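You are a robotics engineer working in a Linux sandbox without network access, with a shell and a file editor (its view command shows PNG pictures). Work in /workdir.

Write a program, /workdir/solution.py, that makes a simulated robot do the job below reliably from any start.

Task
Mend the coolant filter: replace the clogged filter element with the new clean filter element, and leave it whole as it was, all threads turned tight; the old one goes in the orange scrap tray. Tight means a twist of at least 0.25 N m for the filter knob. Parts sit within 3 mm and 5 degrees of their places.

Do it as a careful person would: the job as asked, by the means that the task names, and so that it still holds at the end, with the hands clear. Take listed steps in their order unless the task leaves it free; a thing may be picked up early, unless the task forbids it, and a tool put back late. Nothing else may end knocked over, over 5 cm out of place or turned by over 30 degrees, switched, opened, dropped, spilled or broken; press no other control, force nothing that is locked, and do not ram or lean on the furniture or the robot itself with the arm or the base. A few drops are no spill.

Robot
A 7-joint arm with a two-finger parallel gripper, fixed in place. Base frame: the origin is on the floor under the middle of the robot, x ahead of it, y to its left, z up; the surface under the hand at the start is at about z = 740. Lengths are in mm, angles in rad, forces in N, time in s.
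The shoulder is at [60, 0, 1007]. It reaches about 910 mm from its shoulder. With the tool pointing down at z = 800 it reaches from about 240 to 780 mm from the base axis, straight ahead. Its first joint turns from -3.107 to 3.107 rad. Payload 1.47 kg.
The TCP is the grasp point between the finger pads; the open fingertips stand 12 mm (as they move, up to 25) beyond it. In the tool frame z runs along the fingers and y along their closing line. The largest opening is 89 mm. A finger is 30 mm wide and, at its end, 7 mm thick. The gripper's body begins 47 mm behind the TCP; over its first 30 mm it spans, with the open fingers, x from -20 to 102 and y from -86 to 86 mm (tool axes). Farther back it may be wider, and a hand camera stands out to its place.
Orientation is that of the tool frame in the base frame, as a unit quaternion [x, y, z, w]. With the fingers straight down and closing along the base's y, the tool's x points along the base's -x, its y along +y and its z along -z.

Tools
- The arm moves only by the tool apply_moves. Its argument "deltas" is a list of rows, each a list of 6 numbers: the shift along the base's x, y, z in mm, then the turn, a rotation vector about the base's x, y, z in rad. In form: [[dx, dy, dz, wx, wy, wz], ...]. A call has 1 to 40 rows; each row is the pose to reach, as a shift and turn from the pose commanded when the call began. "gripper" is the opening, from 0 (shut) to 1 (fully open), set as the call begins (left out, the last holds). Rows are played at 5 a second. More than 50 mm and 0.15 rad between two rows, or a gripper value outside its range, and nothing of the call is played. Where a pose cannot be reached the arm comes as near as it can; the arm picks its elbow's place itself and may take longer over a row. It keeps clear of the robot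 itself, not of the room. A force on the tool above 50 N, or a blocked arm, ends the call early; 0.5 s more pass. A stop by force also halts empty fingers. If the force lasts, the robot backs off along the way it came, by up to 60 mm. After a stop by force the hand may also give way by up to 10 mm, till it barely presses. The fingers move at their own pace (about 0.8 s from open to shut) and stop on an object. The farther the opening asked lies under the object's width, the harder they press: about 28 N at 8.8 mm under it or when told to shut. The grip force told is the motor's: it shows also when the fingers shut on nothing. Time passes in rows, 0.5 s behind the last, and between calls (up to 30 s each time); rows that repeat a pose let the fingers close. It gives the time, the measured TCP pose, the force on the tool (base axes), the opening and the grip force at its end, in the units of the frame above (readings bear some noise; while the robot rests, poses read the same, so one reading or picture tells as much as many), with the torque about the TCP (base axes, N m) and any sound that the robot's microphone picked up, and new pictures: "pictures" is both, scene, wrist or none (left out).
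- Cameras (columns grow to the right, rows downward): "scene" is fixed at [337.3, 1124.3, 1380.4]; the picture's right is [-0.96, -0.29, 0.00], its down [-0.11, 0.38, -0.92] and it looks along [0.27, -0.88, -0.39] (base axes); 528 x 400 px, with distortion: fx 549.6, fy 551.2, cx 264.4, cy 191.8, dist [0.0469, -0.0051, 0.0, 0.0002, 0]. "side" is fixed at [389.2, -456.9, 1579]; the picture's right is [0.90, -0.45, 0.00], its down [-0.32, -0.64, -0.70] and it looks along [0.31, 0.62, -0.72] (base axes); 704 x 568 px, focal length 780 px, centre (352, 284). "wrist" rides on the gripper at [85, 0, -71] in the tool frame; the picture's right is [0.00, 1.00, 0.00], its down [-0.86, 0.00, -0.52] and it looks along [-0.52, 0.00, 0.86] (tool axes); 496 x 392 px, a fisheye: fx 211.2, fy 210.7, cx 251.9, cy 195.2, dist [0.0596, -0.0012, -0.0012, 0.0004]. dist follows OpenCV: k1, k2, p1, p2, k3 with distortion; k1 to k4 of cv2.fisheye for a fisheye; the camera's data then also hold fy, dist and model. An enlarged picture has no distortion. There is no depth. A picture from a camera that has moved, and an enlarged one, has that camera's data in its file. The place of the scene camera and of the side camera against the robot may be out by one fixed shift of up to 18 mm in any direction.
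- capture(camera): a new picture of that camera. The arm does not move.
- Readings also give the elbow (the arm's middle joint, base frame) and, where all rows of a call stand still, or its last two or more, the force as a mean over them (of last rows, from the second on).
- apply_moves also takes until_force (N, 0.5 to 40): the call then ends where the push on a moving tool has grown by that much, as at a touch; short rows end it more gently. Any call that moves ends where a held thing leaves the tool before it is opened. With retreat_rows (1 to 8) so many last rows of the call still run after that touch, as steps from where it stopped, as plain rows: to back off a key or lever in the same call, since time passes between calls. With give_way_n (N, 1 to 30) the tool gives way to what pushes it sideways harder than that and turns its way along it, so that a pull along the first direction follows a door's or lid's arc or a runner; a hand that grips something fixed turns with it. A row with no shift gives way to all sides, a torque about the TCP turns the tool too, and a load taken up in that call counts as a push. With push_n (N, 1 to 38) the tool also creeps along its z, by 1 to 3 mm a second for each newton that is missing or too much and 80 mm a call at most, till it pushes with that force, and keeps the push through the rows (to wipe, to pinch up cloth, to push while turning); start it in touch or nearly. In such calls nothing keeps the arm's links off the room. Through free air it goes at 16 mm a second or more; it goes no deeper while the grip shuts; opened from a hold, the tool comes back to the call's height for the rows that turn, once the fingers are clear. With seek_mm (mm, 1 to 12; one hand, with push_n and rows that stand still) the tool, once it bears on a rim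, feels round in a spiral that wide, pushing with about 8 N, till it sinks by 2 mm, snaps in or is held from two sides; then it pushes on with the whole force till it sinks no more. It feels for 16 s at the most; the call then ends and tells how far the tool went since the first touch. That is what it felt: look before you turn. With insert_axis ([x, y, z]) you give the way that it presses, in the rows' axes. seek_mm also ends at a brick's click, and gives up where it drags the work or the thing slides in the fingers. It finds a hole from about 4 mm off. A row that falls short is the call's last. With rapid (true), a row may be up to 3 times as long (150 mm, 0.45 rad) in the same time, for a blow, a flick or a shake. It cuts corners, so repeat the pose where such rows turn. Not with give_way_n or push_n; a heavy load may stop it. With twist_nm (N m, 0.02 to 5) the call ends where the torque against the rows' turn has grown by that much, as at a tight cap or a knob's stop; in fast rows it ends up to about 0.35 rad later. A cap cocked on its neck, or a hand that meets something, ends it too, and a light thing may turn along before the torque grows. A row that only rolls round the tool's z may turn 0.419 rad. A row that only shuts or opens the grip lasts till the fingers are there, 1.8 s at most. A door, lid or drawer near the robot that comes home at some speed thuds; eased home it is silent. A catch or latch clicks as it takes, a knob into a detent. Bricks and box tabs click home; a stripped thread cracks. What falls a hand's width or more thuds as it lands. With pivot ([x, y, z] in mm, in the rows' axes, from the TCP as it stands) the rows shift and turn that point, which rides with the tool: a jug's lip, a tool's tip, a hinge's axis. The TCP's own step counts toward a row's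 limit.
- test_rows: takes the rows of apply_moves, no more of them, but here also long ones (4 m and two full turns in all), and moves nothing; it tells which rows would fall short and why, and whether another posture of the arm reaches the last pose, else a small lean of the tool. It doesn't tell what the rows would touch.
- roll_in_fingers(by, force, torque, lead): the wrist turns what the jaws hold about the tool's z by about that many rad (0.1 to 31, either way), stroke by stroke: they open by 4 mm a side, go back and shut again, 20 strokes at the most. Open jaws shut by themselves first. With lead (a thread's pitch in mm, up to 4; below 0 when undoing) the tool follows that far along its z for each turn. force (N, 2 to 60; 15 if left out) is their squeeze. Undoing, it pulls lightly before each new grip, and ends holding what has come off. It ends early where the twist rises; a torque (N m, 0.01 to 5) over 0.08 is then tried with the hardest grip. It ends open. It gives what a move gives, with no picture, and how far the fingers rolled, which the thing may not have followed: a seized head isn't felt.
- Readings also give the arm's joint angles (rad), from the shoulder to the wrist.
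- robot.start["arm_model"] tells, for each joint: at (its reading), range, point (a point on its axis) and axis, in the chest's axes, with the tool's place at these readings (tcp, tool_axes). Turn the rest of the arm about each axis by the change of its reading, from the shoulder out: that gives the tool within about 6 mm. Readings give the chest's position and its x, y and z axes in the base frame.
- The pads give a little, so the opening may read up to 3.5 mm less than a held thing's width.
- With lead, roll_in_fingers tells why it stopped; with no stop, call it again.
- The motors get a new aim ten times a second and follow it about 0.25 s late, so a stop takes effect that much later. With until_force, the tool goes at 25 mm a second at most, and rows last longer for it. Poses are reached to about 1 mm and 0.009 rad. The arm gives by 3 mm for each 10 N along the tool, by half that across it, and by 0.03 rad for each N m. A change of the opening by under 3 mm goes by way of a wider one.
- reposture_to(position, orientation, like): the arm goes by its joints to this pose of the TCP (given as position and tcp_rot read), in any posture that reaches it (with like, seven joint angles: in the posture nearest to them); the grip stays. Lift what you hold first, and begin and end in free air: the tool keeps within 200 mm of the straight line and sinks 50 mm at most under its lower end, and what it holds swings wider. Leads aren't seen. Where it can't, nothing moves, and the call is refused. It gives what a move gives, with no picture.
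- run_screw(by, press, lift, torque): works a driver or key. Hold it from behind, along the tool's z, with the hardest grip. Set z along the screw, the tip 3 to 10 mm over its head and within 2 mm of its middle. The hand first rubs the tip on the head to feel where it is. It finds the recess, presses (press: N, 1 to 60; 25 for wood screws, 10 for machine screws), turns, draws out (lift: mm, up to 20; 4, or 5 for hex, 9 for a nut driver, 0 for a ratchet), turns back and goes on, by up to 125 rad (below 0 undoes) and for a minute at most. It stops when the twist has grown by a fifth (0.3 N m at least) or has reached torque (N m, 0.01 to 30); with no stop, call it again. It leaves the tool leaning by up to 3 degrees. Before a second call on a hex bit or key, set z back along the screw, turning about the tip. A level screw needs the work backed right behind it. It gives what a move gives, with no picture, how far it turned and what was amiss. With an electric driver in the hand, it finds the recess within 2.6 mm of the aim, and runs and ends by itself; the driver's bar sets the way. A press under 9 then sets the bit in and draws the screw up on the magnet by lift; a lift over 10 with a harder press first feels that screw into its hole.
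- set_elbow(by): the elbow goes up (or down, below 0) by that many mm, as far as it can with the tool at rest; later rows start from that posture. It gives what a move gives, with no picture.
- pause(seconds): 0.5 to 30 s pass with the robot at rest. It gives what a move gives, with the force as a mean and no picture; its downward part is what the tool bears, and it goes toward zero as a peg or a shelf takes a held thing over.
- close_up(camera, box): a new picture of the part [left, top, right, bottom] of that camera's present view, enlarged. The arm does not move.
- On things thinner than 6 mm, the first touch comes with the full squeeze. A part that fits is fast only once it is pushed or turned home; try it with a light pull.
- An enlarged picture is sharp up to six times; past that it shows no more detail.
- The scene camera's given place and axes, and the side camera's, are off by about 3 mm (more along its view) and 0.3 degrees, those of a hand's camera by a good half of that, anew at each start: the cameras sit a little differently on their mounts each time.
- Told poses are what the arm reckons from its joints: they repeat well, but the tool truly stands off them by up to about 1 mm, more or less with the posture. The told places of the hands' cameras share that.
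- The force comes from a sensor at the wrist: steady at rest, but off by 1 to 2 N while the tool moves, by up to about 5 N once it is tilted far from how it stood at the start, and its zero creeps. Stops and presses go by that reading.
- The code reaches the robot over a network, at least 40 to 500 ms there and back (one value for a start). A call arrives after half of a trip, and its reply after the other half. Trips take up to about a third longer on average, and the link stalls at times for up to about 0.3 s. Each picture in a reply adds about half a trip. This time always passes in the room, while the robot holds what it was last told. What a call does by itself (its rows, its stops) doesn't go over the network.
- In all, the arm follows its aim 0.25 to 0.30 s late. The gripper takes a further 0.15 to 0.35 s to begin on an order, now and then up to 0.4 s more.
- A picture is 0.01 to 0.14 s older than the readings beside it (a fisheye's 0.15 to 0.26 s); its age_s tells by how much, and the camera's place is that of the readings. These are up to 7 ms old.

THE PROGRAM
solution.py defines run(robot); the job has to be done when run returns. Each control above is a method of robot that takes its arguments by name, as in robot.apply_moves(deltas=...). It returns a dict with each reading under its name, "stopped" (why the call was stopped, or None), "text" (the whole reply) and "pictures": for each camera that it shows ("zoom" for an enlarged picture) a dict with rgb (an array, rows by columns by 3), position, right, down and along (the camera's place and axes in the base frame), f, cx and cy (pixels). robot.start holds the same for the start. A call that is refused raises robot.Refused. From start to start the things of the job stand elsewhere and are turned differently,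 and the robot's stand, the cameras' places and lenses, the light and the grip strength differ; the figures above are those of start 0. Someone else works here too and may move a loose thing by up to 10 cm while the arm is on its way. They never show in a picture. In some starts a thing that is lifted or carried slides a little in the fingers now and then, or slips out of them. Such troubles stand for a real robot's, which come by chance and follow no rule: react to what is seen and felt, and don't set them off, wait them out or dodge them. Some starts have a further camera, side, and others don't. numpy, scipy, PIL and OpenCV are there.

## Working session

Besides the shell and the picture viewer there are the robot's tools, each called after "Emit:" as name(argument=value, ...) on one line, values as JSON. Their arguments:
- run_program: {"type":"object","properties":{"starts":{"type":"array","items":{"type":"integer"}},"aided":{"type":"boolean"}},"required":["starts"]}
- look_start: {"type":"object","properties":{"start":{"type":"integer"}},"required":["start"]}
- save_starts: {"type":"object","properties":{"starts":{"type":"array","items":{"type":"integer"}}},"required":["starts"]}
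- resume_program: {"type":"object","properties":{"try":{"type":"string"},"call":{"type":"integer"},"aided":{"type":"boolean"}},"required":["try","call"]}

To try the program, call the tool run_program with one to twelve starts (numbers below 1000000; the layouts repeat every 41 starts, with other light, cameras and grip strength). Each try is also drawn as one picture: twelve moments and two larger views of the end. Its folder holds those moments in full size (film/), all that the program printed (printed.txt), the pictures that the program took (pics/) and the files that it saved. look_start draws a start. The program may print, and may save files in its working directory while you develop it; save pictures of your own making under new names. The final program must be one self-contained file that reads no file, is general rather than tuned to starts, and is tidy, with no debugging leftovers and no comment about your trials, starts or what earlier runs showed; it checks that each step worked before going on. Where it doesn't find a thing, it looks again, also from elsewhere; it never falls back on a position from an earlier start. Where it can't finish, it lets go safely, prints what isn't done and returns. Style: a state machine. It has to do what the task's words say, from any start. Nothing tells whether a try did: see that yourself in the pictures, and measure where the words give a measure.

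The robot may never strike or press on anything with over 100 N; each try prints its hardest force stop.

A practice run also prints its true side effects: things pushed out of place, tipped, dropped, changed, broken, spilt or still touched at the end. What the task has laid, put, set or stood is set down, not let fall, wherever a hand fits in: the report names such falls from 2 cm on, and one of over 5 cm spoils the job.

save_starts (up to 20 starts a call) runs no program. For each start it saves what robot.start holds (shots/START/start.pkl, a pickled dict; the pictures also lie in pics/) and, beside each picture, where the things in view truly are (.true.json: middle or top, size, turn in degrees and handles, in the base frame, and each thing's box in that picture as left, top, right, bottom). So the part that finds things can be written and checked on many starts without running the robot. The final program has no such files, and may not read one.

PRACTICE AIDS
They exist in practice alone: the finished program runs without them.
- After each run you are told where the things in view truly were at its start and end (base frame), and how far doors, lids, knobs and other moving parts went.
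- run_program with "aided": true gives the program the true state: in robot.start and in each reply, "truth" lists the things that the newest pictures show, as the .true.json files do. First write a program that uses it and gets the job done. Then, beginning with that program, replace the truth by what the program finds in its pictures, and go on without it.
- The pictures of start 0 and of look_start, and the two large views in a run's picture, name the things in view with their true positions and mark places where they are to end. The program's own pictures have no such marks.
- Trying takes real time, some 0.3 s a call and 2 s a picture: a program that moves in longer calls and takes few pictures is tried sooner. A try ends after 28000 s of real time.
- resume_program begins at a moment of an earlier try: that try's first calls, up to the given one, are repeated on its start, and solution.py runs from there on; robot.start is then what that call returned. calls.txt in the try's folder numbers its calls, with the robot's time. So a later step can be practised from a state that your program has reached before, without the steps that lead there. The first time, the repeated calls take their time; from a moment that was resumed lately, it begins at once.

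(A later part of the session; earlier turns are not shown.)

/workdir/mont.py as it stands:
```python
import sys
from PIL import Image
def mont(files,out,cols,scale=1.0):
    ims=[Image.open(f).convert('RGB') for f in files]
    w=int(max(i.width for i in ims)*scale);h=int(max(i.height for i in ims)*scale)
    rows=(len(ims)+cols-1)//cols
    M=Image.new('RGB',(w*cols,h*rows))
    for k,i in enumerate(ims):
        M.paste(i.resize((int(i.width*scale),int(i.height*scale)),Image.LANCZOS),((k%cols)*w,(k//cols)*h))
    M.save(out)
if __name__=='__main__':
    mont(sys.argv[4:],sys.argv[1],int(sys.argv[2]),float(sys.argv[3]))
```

```bash
cd /workdir; ls -R runs/002_start0; cat runs/002_start0/printed.txt | cut -c1-900; cat runs/002_start0/calls.txt | cut -c1-200; python3 mont.py v/a.png 3 1 runs/002_start0/pics/*zoom*.png
```

```text
runs/002_start0:
calls.txt
film
film.png
pics
printed.txt
solution.py

runs/002_start0/film:
00_0s.png
01_0s.png
02_0s.png
03_5s.png
04_5s.png
05_5s.png
06_5s.png
07_5s.png
08_5s.png
09_5s.png
10_5s.png
11_5s.png

runs/002_start0/pics:
000_scene.json
000_scene.png
000_side.json
000_side.png
000_wrist.json
000_wrist.png
001_zoom.json
001_zoom.png
002_zoom.json
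002_zoom.png
003_zoom.json
003_zoom.png
004_wrist.json
004_wrist.png
005_zoom.json
005_zoom.png
006_wrist.json
006_wrist.png
007_zoom.json
007_zoom.png
010_wrist.json
010_wrist.png
['Refused', 'start']
[{'name': 'clean filter element', 'centre': [621.0, 6.0, 775.0], 'size': [44.0, 44.0, 70.0], 'yaw': 100.0, 'tilt': 0, 'foot_top_z': [740.0, 810.0]}, {'name': 'filter bowl', 'centre': [730.0, 30.0, 817.0], 'size': [56.0, 56.0, 82.0], 'yaw': -90.0, 'tilt': 0, 'foot_top_z': [776.0, 858.0]}, {'name': 'filter knob', 'centre': [729.0, 30.0, 873.0], 'size': [37.0, 36.0, 30.0], 'yaw': -90.0, 'tilt': 0, 'foot_top_z': [858.0, 888.0]}, {'name': 'orange scrap tray', 'top': [648.0, 258.0, 744.0], 'size': [140.0, 120.0], 'yaw': -55.0}]
1.42 times; it has an f, cx and cy of its own
{'position': array([ 389.2, -456.9, 1579. ]), 'right': array([ 0.8951, -0.4459,  0.    ]), 'down': array([-0.3204, -0.6432, -0.6954]), 'along': array([ 0.3101,  0.6225, -0.7186]), 'f': 1108.0, 'cx': 204.2, 'cy': 318.1, 'age_s': 0.091, 'rgb': (568, 704, 3)}
time: 3.1
position: [680.3, 19.6, 1000.0]
tcp_rot: [0.001, 1.0, 0.0, 0.0]
force: [0.3, -0.3, 0.3]
moment: [0.02, 0.04, -0.01]
width: 88.9
grasp_force: 0.2
joint angles: [0.298, 0.56, -0.4, 1.22, 0.211, 1.401, 3.061]
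elbow: [254.0, 38.1, 1230.0]
joints allow a turn about the tool's z of: [0.0, -6.283]
chest position: [-0.1, 0.0, 1007.1]
chest axes: [[1.0, 0.0001, 0.0], [-0.0001, 1.0, 0.0], [0.0, 0.0, 1.0]]
{'stopped': None, 'time': 3.1, 'position': [680.3, 19.6, 1000.0], 'tcp_rot': [0.001, 1.0, 0.0, 0.0], 'force': [0.3, -0.3, 0.3], 'moment': [0.02, 0.04, -0.01], 'width': 88.9, 'grasp_force': 0.2, 'joint angles': [0.298, 0.56, -0.4, 1.22, 0.211, 1.401, 3.061], 'elbow': [254.0, 38.1, 1230.0], "joints allow a turn about the tool's z of": [0.0, -6.283], 'chest position': [-0.1, 0.0, 1007.1], 'chest axes': [[1.0, 0.0001, 0.0], [-0.0001, 1.0, 0.0], [0.0, 0.0, 1.0]], 'truth': [{'name': 'clean filter element', 'centre': [621.0, 6.0, 775.0], 'size': [44.0, 44.0, 70.0], 'yaw': 100.0, 'tilt': 0, 'foot_top_z': [740.0, 810.0]}, {'name': 'filter bowl', 'centre': [730.0, 30.0, 817.0], 'size': [56.0, 56.0, 82.0], 'yaw': -90.0, 'tilt': 0, 'foot_top_z': [776.0, 858.0]}, {'name': 'filter knob', 'centre': [729.0, 30.0, 873.0], 'size': [37.0, 36.0, 30.0], 'yaw': -90.0, 'tilt': 0, 'foot_top_z': [858.0, 888.0]},
2.80 times; it has an f, cx and cy of its own
{'position': array([ 595.2,   21.2, 1069.4]), 'right': array([-0.0019,  1.    ,  0.0013]), 'down': array([0.8554, 0.001 , 0.518 ]), 'along': array([ 0.5179,  0.0021, -0.8554]), 'f': 591.7, 'cx': 254.3, 'cy': 198.6, 'age_s': 0.194, 'rgb': (496, 496, 3)}
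time: 4.8
position: [729.6, 30.1, 929.1]
tcp_rot: [0.0, 1.0, 0.001, 0.0]
force: [0.0, 0.5, -0.2]
moment: [-0.08, 0.0, -0.01]
width: 88.9
grasp_force: 0.0
joint angles: [0.241, 0.806, -0.361, 1.018, 0.265, 1.361, 3.068]
elbow: [303.1, 39.9, 1174.9]
joints allow a turn about the tool's z of: [0.0, -6.283]
chest position: [-0.0, 0.0, 1007.1]
chest axes: [[1.0, 0.0, 0.0], [0.0, 1.0, 0.0], [0.0, 0.0, 1.0]]
4.31 times; it has an f, cx and cy of its own
{'position': array([644.8,  30.3, 999.8]), 'right': array([-0.0014,  1.    ,  0.0019]), 'down': array([8.553e-01, 3.000e-04, 5.182e-01]), 'along': array([ 0.5182,  0.0024, -0.8553]), 'f': 909.5, 'cx': 233.2, 'cy': 202.0, 'age_s': 0.193, 'rgb': (496, 496, 3)}
{'stopped': None, 'text': 'would fall short: row 2, 3, 4, 5 (row 2: joint 7 at its end (1 is at the shoulder); short by 9.0 mm and 0.0 rad; no clear posture reaches the last pose from here; it does with the tool turned by [0.367, -0.367, 0.0] rad about the base axes)', 'would fall short': 'row 2, 3, 4, 5 (row 2: joint 7 at its end (1 is at the shoulder); short by 9.0 mm and 0.0 rad; no clear posture reaches the last pose from here; it does with the tool turned by [0.367, -0.367, 0.0] rad about the base axes)', 'truth': [{'name': 'clean filter element', 'centre': [621.0, 6.0, 775.0], 'size': [44.0, 44.0, 70.0], 'yaw': 100.0, 'tilt': 0, 'foot_top_z': [740.0, 810.0]}, {'name': 'filter bowl', 'centre': [730.0, 30.0, 817.0], 'size': [56.0, 56.0, 82.0], 'yaw': -90.0, 'tilt': 0, 'foot_top_z': [776.0, 858.0]}, {'name': 'filter knob', 'centre': [729.0, 30.0, 873.0], 'size': [37.0, 36.0, 30.0], 'y
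dict_keys(['stopped', 'text', 'taken', 'truth', 'pictures']) taken
1 0.1 s close_up
2 0.3 s close_up
3 0.4 s close_up
4 3.1 s apply_moves
5 3.3 s close_up
6 4.8 s apply_moves
7 4.9 s close_up
8 5.1 s test_rows
9 5.2 s capture
```

View /workdir/v/a.png

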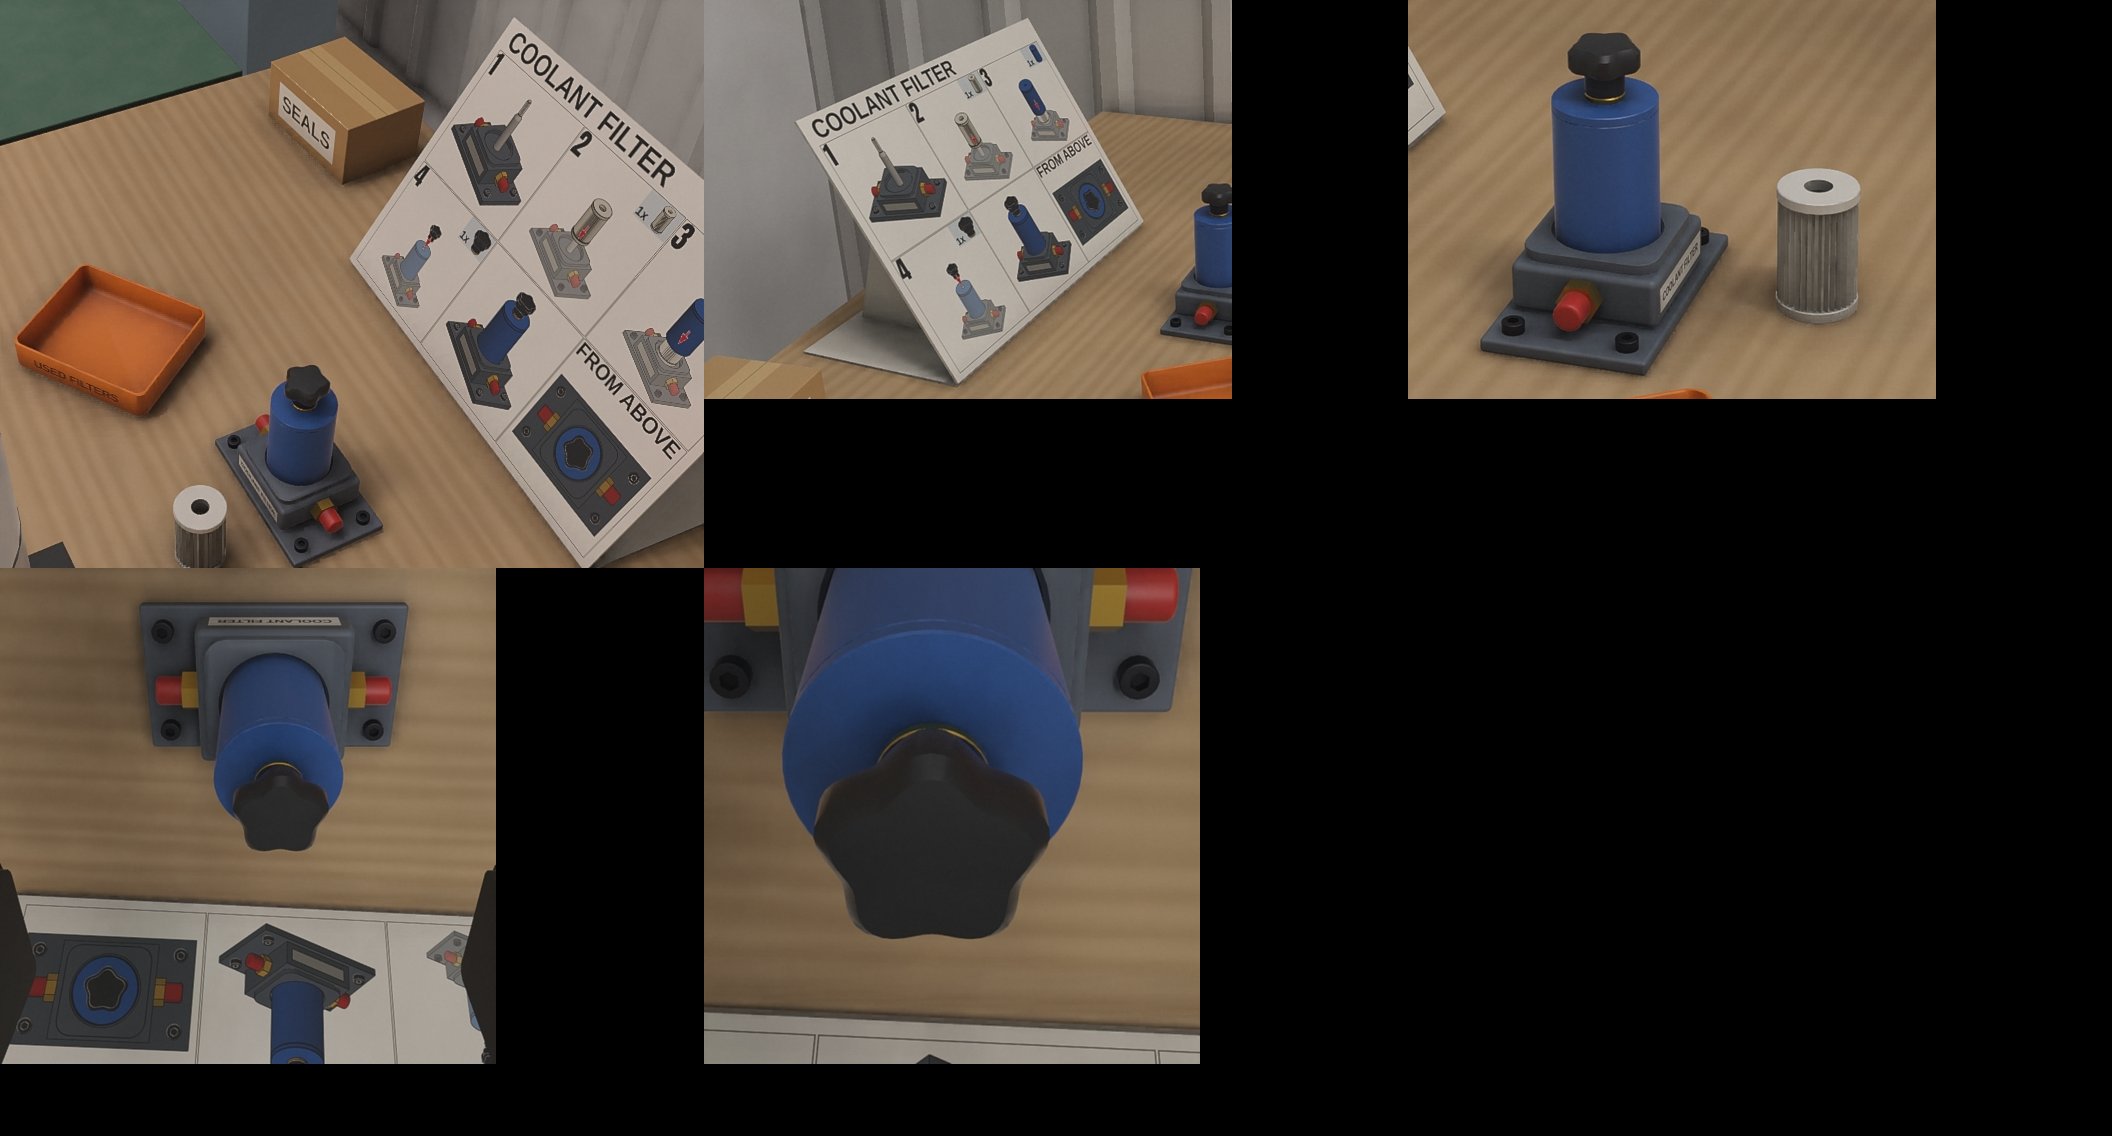

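```bash
cd /workdir; cat > lib0.py <<'E'
import numpy as np, pickle
from scipy.spatial.transform import Rotation as Rot
def down(psi):
    return Rot.from_matrix(np.array([[np.cos(psi),np.sin(psi),0],[np.sin(psi),-np.cos(psi),0],[0,0,-1]]).T)
SKIP=('chest','elbow')
def show(tag,r):
    print('##',tag,' | '.join(l for l in r['text'].split('\n') if not l.startswith(SKIP)))
    for t in r.get('truth',[]):
        if 'filter' in t['name'] and 'leaf' not in t['name']: print('      ',t['name'],t['centre'],t['yaw'],t['tilt'],t['foot_top_z'])
class Arm:
    def __init__(s,robot):
        s.r=robot; s.sync(robot.start)
    def sync(s,r):
        s.last=r; s.p=np.array(r['position'],float); s.R=Rot.from_quat(r['tcp_rot'])
    def psi(s):
        x=s.R.apply([1,0,0]); a=np.arctan2(x[1],x[0]); q=s.last['joint angles']
        g=np.arctan2(s.p[1],s.p[0]-60)-q[6]
        return a+2*np.pi*np.round((g-a)/(2*np.pi))
    def go(s,p,psi=None,step=40,still=1,tag='go',**k):
        p=np.array(p,float); a0=s.psi(); psi=a0 if psi is None else psi
        d=p-s.p; n=max(1,int(np.ceil(max(np.linalg.norm(d)/step,abs(psi-a0)/0.14))))
        rows=[list(d*(i+1)/n)+list((down(a0+(psi-a0)*(i+1)/n)*s.R.inv()).as_rotvec()) for i in range(n)]
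        rows+=[rows[-1]]*still
        r=s.r.apply_moves(deltas=rows,**k); show(tag,r)
        s.last=r; s.p=p; s.R=down(psi)
        if r['stopped'] or 'push_n' in k or 'give_way_n' in k: s.sync(r)
        return r
    def grip(s,w,n=6,**k):
        r=s.r.apply_moves(deltas=[[0]*6]*n,gripper=w/89,**k); show('grip',r); s.last=r; return r
    def zoom(s,cam,box): return s.r.close_up(camera=cam,box=box)
    def zoom_at(s,cam,P,half):
        c=s.r.start['pictures'].get(cam) or s.r.capture(camera=cam)['pictures'][cam]
        s.r.start['pictures'][cam]=c
        d=np.array(P)-c['position']; z=d@c['along']; u=c['cx']+c['f']*(d@c['right'])/z; v=c['cy']+c['f']*(d@c['down'])/z
        return s.zoom(cam,[int(u-half),int(v-half),int(u+half),int(v+half)])
def truth(r,name):
    for t in r['truth']:
        if t['name']==name: return np.array(t.get('centre',t.get('top')))
E
cat lib0.py > solution.py; cat >> solution.py <<'E'
def run(robot):
    a=Arm(robot); F=truth(robot.start,'filter bowl'); x,y=F[:2]
    W=[170,130,330,290]
    a.go([550,0,1050],0.0,pictures='wrist')
    a.go([x,y,940],0.0)
    a.zoom('wrist',W)
    a.go([x,y,890],step=15,gripper=55/89)
    a.zoom('wrist',W)
    a.zoom_at('scene',[x,y,860],35)
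    a.grip(30)
    a.zoom('wrist',W)
    a.zoom_at('scene',[x,y,860],35)
    for i in range(4):
        r=robot.roll_in_fingers(by=-12,force=20,torque=1.0,lead=-1.25); show('roll',r); a.sync(r)
        r=a.zoom_at('scene',[x,y,860],35); show('z',r)
        if a.last['width']<39: break
    a.zoom('wrist',W)
E
```

```text
(no output)
```

Emit:
run_program(starts=[0], aided=true)

```text
start 0: the program ran to its end; ended at 180 s after 16 calls; force stops 0; side effects: cf knob is still touched; picture: runs/003_start0/film.png
truly, at the start (base frame, mm): clean filter element middle [621.0, 6.0, 775.0], turned 100.0 degrees; filter bowl middle [730.0, 30.0, 817.0], turned -90.0 degrees; filter knob middle [729.0, 30.0, 873.0], turned -90.0 degrees; orange scrap tray top [648.0, 258.0, 744.0], turned -55.0 degrees
truly, at the end (base frame, mm): clean filter element middle [621.0, 6.0, 775.0], turned 100.0 degrees; filter bowl middle [730.0, 30.0, 817.0], turned -90.0 degrees; filter knob middle [731.0, 30.0, 885.0], turned 85.0 degrees; clogged filter element middle [730.0, 30.0, 811.0], turned -90.0 degrees; orange scrap tray top [648.0, 258.0, 744.0], turned -55.0 degrees; filter leaflet middle [1012.0, 45.0, 873.0], turned -94.0 degrees; scrap tray middle [648.0, 258.0, 757.0], turned -55.0 degrees
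21.0, 6.0, 775.0] 100.0 0 [740.0, 810.0]
       filter bowl [730.0, 30.0, 817.0] -90.0 0 [776.0, 858.0]
       filter knob [729.0, 30.0, 873.0] -90.0 0 [858.0, 888.0]
## roll time: 66.7 | position: [730.3, 30.4, 893.4] | tcp_rot: [0.283, 0.959, -0.006, -0.003] | force: [-0.1, 0.2, -0.3] | mean force: [-0.01, 0.3, -0.16] | moment: [-0.04, -0.01, 0.01] | width: 54.7 | grasp_force: 0.1 | joint angles: [-0.215, 0.852, 0.473, 1.072, -0.372, 1.304, -2.351] | fingers rolled: -12.008 | strokes: 5
       clean filter element [621.0, 6.0, 775.0] 100.0 0 [740.0, 810.0]
       filter bowl [730.0, 30.0, 817.0] -90.0 0 [776.0, 858.0]
       filter knob [729.0, 31.0, 876.0] -123.0 0 [860.0, 891.0]
## z 5.72 times; it has an f, cx and cy of its own
       clean filter element [621.0, 6.0, 775.0] 100.0 0 [740.0, 810.0]
       filter bowl [730.0, 30.0, 817.0] -90.0 0 [776.0, 858.0]
       filter knob [729.0, 31.0, 876.0] -123.0 0 [860.0, 891.0]
## roll time: 130.8 | position: [729.9, 30.5, 896.1] | tcp_rot: [0.537, 0.844, -0.002, 0.007] | force: [0.0, 0.3, 0.2] | mean force: [-0.01, 0.18, 0.16] | moment: [-0.04, 0.02, 0.0] | width: 54.7 | grasp_force: 0.0 | joint angles: [-0.147, 0.803, 0.332, 1.115, -0.26, 1.251, -1.84] | fingers rolled: -12.008 | strokes: 5
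       clean filter element [621.0, 6.0, 775.0] 100.0 0 [740.0, 810.0]
       filter bowl [730.0, 30.0, 817.0] -90.0 0 [776.0, 858.0]
       filter knob [729.0, 31.0, 878.0] -155.0 0 [863.0, 893.0]
## z 5.72 times; it has an f, cx and cy of its own
       clean filter element [621.0, 6.0, 775.0] 100.0 0 [740.0, 810.0]
       filter bowl [730.0, 30.0, 817.0] -90.0 0 [776.0, 858.0]
       filter knob [729.0, 31.0, 878.0] -155.0 0 [863.0, 893.0]
## roll time: 179.2 | position: [729.6, 30.2, 903.6] | tcp_rot: [0.039, 0.999, 0.004, 0.009] | force: [-0.1, 0.4, -0.3] | moment: [-0.07, -0.01, 0.01] | width: 37.2 | grasp_force: 27.7 | joint angles: [-0.248, 0.82, 0.504, 1.114, -0.374, 1.276, -2.845] | fingers rolled: -10.472 | strokes: 4 | stopped: it has come off its thread and is still held
       clean filter element [621.0, 6.0, 775.0] 100.0 0 [740.0, 810.0]
       filter bowl [730.0, 30.0, 817.0] -90.0 0 [776.0, 858.0]
       filter knob [731.0, 30.0, 885.0] 85.0 1 [870.0, 901.0]
## z 5.72 times; it has an f, cx and cy of its own
       clean filter element [621.0, 6.0, 775.0] 100.0 0 [740.0, 810.0]
       filter bowl [730.0, 30.0, 817.0] -90.0 0 [776.0, 858.0]
       filter knob [731.0, 30.0, 885.0] 85.0 1 [870.0, 901.0]
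```

```bash
cd /workdir; grep '##' runs/003_start0/printed.txt | head -5| cut -c1-900; python3 mont.py v/a.png 4 1 runs/003_start0/pics/*zoom*.png runs/003_start0/pics/001_wrist.png
```

```text
## go time: 5.4 | position: [550.2, 0.3, 1049.7] | tcp_rot: [1.0, -0.001, 0.0, 0.001] | force: [-0.2, 0.1, -0.2] | moment: [-0.02, -0.02, -0.01] | width: 88.9 | grasp_force: 0.0 | joint angles: [-0.213, 0.037, 0.22, 1.761, -0.01, 1.346, 0.009] | joints allow a turn about the tool's z of: [2.967, -2.967]
## go time: 7.5 | position: [729.7, 29.5, 939.0] | tcp_rot: [1.0, -0.001, 0.0, -0.001] | force: [0.2, 0.1, -0.4] | moment: [-0.02, 0.03, -0.01] | width: 88.9 | grasp_force: 0.0 | joint angles: [-0.063, 0.787, 0.199, 0.991, -0.143, 1.375, 0.108] | joints allow a turn about the tool's z of: [3.142, -3.316]
## go time: 9.4 | position: [729.9, 29.5, 890.1] | tcp_rot: [1.0, -0.001, 0.001, -0.001] | force: [-0.1, 0.3, -0.3] | moment: [-0.05, -0.01, 0.0] | width: 54.7 | grasp_force: 0.2 | joint angles: [-0.07, 0.799, 0.194, 1.112, -0.145, 1.243, 0.115] | joints allow a turn about the tool's z of: [3.142, -3.316]
## grip time: 12.2 | position: [729.9, 30.0, 890.4] | tcp_rot: [1.0, -0.001, 0.001, -0.001] | force: [-0.1, 0.5, -0.4] | mean force: [-0.06, 0.48, -0.15] | moment: [-0.09, -0.04, 0.01] | width: 37.2 | grasp_force: 17.2 | joint angles: [-0.07, 0.799, 0.194, 1.112, -0.145, 1.243, 0.113] | joints allow a turn about the tool's z of: [3.142, -3.316]
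## roll time: 66.7 | position: [730.3, 30.4, 893.4] | tcp_rot: [0.283, 0.959, -0.006, -0.003] | force: [-0.1, 0.2, -0.3] | mean force: [-0.01, 0.3, -0.16] | moment: [-0.04, -0.01, 0.01] | width: 54.7 | grasp_force: 0.1 | joint angles: [-0.215, 0.852, 0.473, 1.072, -0.372, 1.304, -2.351] | fingers rolled: -12.008 | strokes: 5
```

View /workdir/v/a.png

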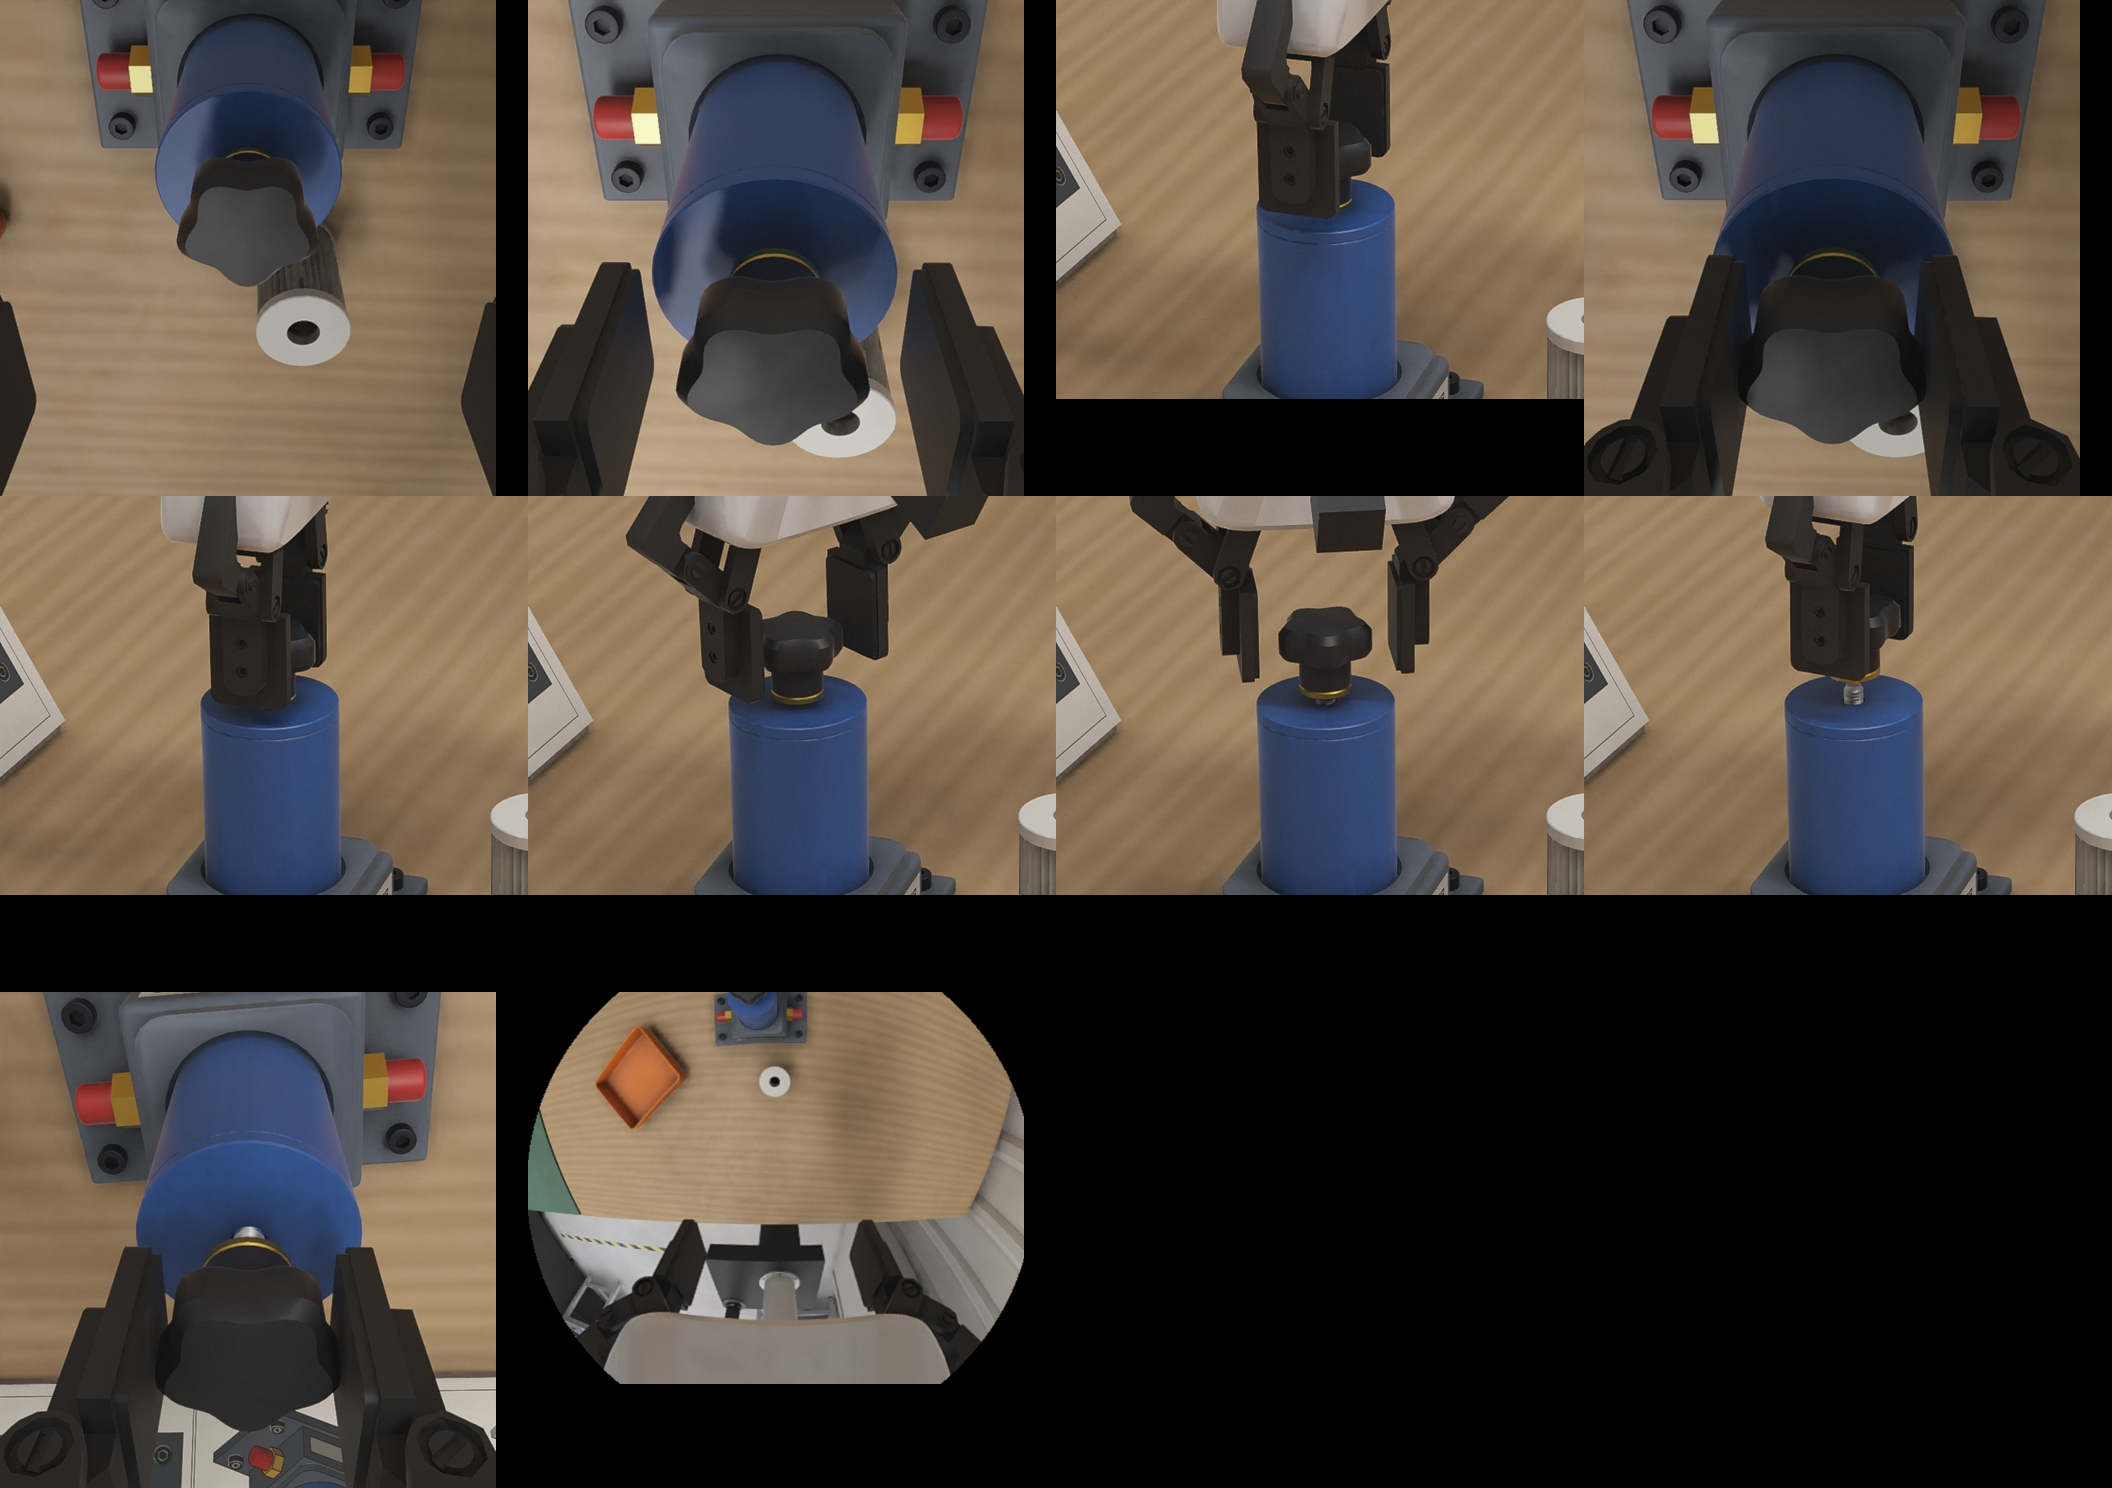

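```bash
cd /workdir; cat lib0.py > solution.py; cat >> solution.py <<'E'
def run(robot):
    a=Arm(robot); x,y=730,30
    W=[150,100,350,300]
    def z(P=None,h=45):
        a.zoom('wrist',W)
        if P is not None: show('z',a.zoom_at('scene',P,h))
    a.go([x,y,940],step=15)
    a.go([x,y,940],np.pi/2)
    z([x,y,880],35)
    K=[560,-150]; B=[660,-150]
    a.go(K+[900])
    a.go(K+[785])
    a.go(K+[760],step=2,until_force=3,tag='touch')
    a.grip(60)
    a.go(K+[830]); z(K+[760],35)
    a.go(K+[930])
    a.go([x,y,910],gripper=1); z()
    a.go([x,y,850],step=15)
    a.grip(45); z([x,y,850])
    a.go([x,y,965],step=10); z([x,y,870],55)
    a.go(B+[965])
    a.go(B+[825])
    a.go(B+[800],step=2,until_force=3,tag='touch')
    a.grip(89)
    a.go(B+[880]); z()
    a.go(B+[930])
    a.go([x,y,910],gripper=70/89); z([x,y,830],40)
    a.go([x,y,840],step=15)
    a.grip(36); z([x,y,850])
    a.go([x,y,960],step=10); z([x,y,830],45)
    T=[648,258]
    a.go(T+[960])
    a.go(T+[820])
    a.go(T+[790],step=2,until_force=3,tag='touch')
    a.grip(70)
    a.go(T+[880]); z()
    a.go(T+[930])
    a.go([x,y,910]); z()
    E=[621,6]
    a.go(E+[910])
    a.go(E+[860]); z()
    a.go(E+[804],step=15)
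    a.grip(36); z()
    a.go(E+[960])
    a.go([x,y,945]); z([x,y,870])
E
```

```text
(no output)
```

Emit:
resume_program(try="003_start0", call=16, aided=true)

```text
start 0: the program ran to its end; ended at 253 s after 58 calls; force stops 0; side effects: cf element is still touched; picture: runs/004_start0/film.png
truly, at the start (base frame, mm): clean filter element middle [621.0, 6.0, 775.0], turned 100.0 degrees; filter bowl middle [730.0, 30.0, 817.0], turned -90.0 degrees; filter knob middle [729.0, 30.0, 873.0], turned -90.0 degrees; orange scrap tray top [648.0, 258.0, 744.0], turned -55.0 degrees
truly, at the end (base frame, mm): clean filter element middle [729.0, 29.0, 916.0], turned 100.0 degrees; filter bowl middle [659.0, -150.0, 781.0], turned -90.0 degrees; filter knob middle [560.0, -151.0, 755.0], turned 0.0 degrees; clogged filter element middle [648.0, 258.0, 779.0], turned -90.0 degrees; orange scrap tray top [648.0, 258.0, 744.0], turned -55.0 degrees; filter leaflet middle [1012.0, 45.0, 873.0], turned -94.0 degrees; scrap tray middle [648.0, 258.0, 757.0], turned -55.0 degrees
 element [621.0, 6.0, 775.0] 100.0 0 [740.0, 810.0]
       filter bowl [659.0, -150.0, 781.0] -90.0 0 [740.0, 822.0]
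       filter knob [560.0, -151.0, 755.0] 0.0 0 [740.0, 770.0]
## go time: 246.4 | position: [620.7, 6.2, 803.3] | tcp_rot: [0.706, 0.708, 0.0, 0.0] | force: [-0.2, -0.1, -0.2] | moment: [0.02, -0.02, 0.0] | width: 70.3 | grasp_force: 0.0 | joint angles: [-0.215, 0.52, 0.25, 1.848, -0.173, 0.794, -1.445] | joints allow a turn about the tool's z of: [5.236, -2.094]
       clean filter element [621.0, 6.0, 775.0] 100.0 0 [740.0, 810.0]
       filter bowl [659.0, -150.0, 781.0] -90.0 0 [740.0, 822.0]
       filter knob [560.0, -151.0, 755.0] 0.0 0 [740.0, 770.0]
## grip time: 249.2 | position: [620.6, 6.2, 803.4] | tcp_rot: [0.706, 0.708, -0.001, -0.001] | force: [0.0, 0.0, 0.1] | mean force: [-0.14, -0.01, 0.13] | moment: [-0.01, 0.0, 0.01] | width: 43.3 | grasp_force: 16.3 | joint angles: [-0.215, 0.52, 0.25, 1.847, -0.175, 0.796, -1.445] | joints allow a turn about the tool's z of: [5.236, -2.094]
       clean filter element [620.0, 6.0, 775.0] 100.0 0 [740.0, 810.0]
       filter bowl [659.0, -150.0, 781.0] -90.0 0 [740.0, 822.0]
       filter knob [560.0, -151.0, 755.0] 0.0 0 [740.0, 770.0]
## go time: 251.0 | position: [620.5, 5.8, 960.6] | tcp_rot: [0.706, 0.708, -0.001, -0.001] | force: [0.2, 0.0, -0.9] | moment: [-0.01, 0.03, 0.01] | width: 43.3 | grasp_force: 16.0 | joint angles: [-0.237, 0.321, 0.288, 1.662, -0.098, 1.175, -1.497] | joints allow a turn about the tool's z of: [4.712, -1.571]
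       clean filter element [620.0, 5.0, 932.0] 100.0 0 [897.0, 967.0]
       filter bowl [659.0, -150.0, 781.0] -90.0 0 [740.0, 822.0]
       filter knob [560.0, -151.0, 755.0] 0.0 0 [740.0, 770.0]
## go time: 252.6 | position: [729.6, 29.9, 945.0] | tcp_rot: [0.706, 0.708, -0.001, -0.001] | force: [0.0, 0.2, -0.4] | moment: [-0.03, -0.01, 0.01] | width: 43.3 | grasp_force: 17.5 | joint angles: [-0.091, 0.796, 0.26, 0.967, -0.187, 1.4, -1.447] | joints allow a turn about the tool's z of: [4.712, -1.745]
       clean filter element [730.0, 29.0, 916.0] 100.0 0 [881.0, 951.0]
       filter bowl [659.0, -150.0, 781.0] -90.0 0 [740.0, 822.0]
       filter knob [560.0, -151.0, 755.0] 0.0 0 [740.0, 770.0]
## z 4.45 times; it has an f, cx and cy of its own
       clean filter element [729.0, 29.0, 916.0] 100.0 0 [881.0, 951.0]
       filter bowl [659.0, -150.0, 781.0] -90.0 0 [740.0, 822.0]
       filter knob [560.0, -151.0, 755.0] 0.0 0 [740.0, 770.0]
```

```bash
cd /workdir; grep -E '## (touch|grip)' runs/004_start0/printed.txt | sed 's/joint angles[^|]*|//' | cut -c1-500; ls runs/004_start0/pics/*zoom*.png | wc -l; python3 mont.py v/a.png 4 1 $(ls runs/004_start0/pics/*zoom*.png | tail -22| head -12); python3 mont.py v/b.png 4 1 $(ls runs/004_start0/pics/*zoom*.png | tail -10)
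```

```text
## touch time: 190.4 | position: [560.5, -149.7, 773.7] | tcp_rot: [0.705, 0.709, -0.001, 0.0] | force: [-0.1, -0.5, 0.4] | moment: [0.06, -0.01, 0.0] | width: 37.2 | grasp_force: 27.2 |  joints allow a turn about the tool's z of: [5.585, -1.92] | stopped in row 8: the force on the tool changed by as much as was asked; the commanded pose now lies on the row's line, as far along as the tool got
## grip time: 192.9 | position: [560.5, -149.7, 773.7] | tcp_rot: [0.705, 0.709, -0.001, 0.0] | force: [0.0, -0.6, -0.2] | mean force: [0.0, -0.55, -0.05] | moment: [0.08, 0.0, -0.01] | width: 59.7 | grasp_force: 0.1 |  joints allow a turn about the tool's z of: [5.585, -1.92]
## grip time: 202.4 | position: [729.7, 29.7, 850.6] | tcp_rot: [0.706, 0.708, 0.0, 0.0] | force: [0.4, 0.0, 0.4] | mean force: [0.15, -0.04, 0.03] | moment: [-0.04, 0.0, 0.01] | width: 55.9 | grasp_force: 27.5 |  joints allow a turn about the tool's z of: [4.887, -1.745]
## touch time: 212.2 | position: [660.5, -150.3, 814.8] | tcp_rot: [0.706, 0.708, 0.0, 0.0] | force: [0.4, -0.1, -0.3] | moment: [0.0, -0.03, 0.0] | width: 55.9 | grasp_force: 27.7 |  joints allow a turn about the tool's z of: [5.236, -1.745] | stopped in row 8: the force on the tool changed by as much as was asked; the commanded pose now lies on the row's line, as far along as the tool got
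## grip time: 214.7 | position: [659.5, -150.5, 814.3] | tcp_rot: [0.706, 0.708, 0.0, 0.0] | force: [-0.1, 0.2, 0.0] | mean force: [-0.07, 0.1, 0.0] | moment: [-0.05, 0.0, 0.0] | width: 88.5 | grasp_force: 0.0 |  joints allow a turn about the tool's z of: [5.236, -1.745]
## grip time: 224.0 | position: [729.2, 30.1, 839.7] | tcp_rot: [0.706, 0.708, 0.0, 0.0] | force: [0.2, 0.0, 0.3] | mean force: [0.03, -0.03, 0.05] | moment: [-0.01, -0.03, 0.0] | width: 44.1 | grasp_force: 21.0 |  joints allow a turn about the tool's z of: [4.887, -1.745]
## touch time: 234.3 | position: [647.6, 258.0, 807.8] | tcp_rot: [0.706, 0.708, 0.0, 0.0] | force: [0.2, 0.2, 0.2] | moment: [-0.02, 0.01, 0.0] | width: 44.1 | grasp_force: 21.4 |  joints allow a turn about the tool's z of: [4.538, -2.269] | stopped in row 8: the force on the tool changed by as much as was asked; the commanded pose now lies on the row's line, as far along as the tool got
## grip time: 236.8 | position: [647.6, 258.1, 807.8] | tcp_rot: [0.706, 0.708, 0.0, 0.0] | force: [-0.1, -0.1, -0.1] | mean force: [0.18, 0.12, -0.06] | moment: [0.01, -0.01, 0.0] | width: 70.3 | grasp_force: 0.0 |  joints allow a turn about the tool's z of: [4.538, -2.269]
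## grip time: 249.2 | position: [620.6, 6.2, 803.4] | tcp_rot: [0.706, 0.708, -0.001, -0.001] | force: [0.0, 0.0, 0.1] | mean force: [-0.14, -0.01, 0.13] | moment: [-0.01, 0.0, 0.01] | width: 43.3 | grasp_force: 16.3 |  joints allow a turn about the tool's z of: [5.236, -2.094]
23
```

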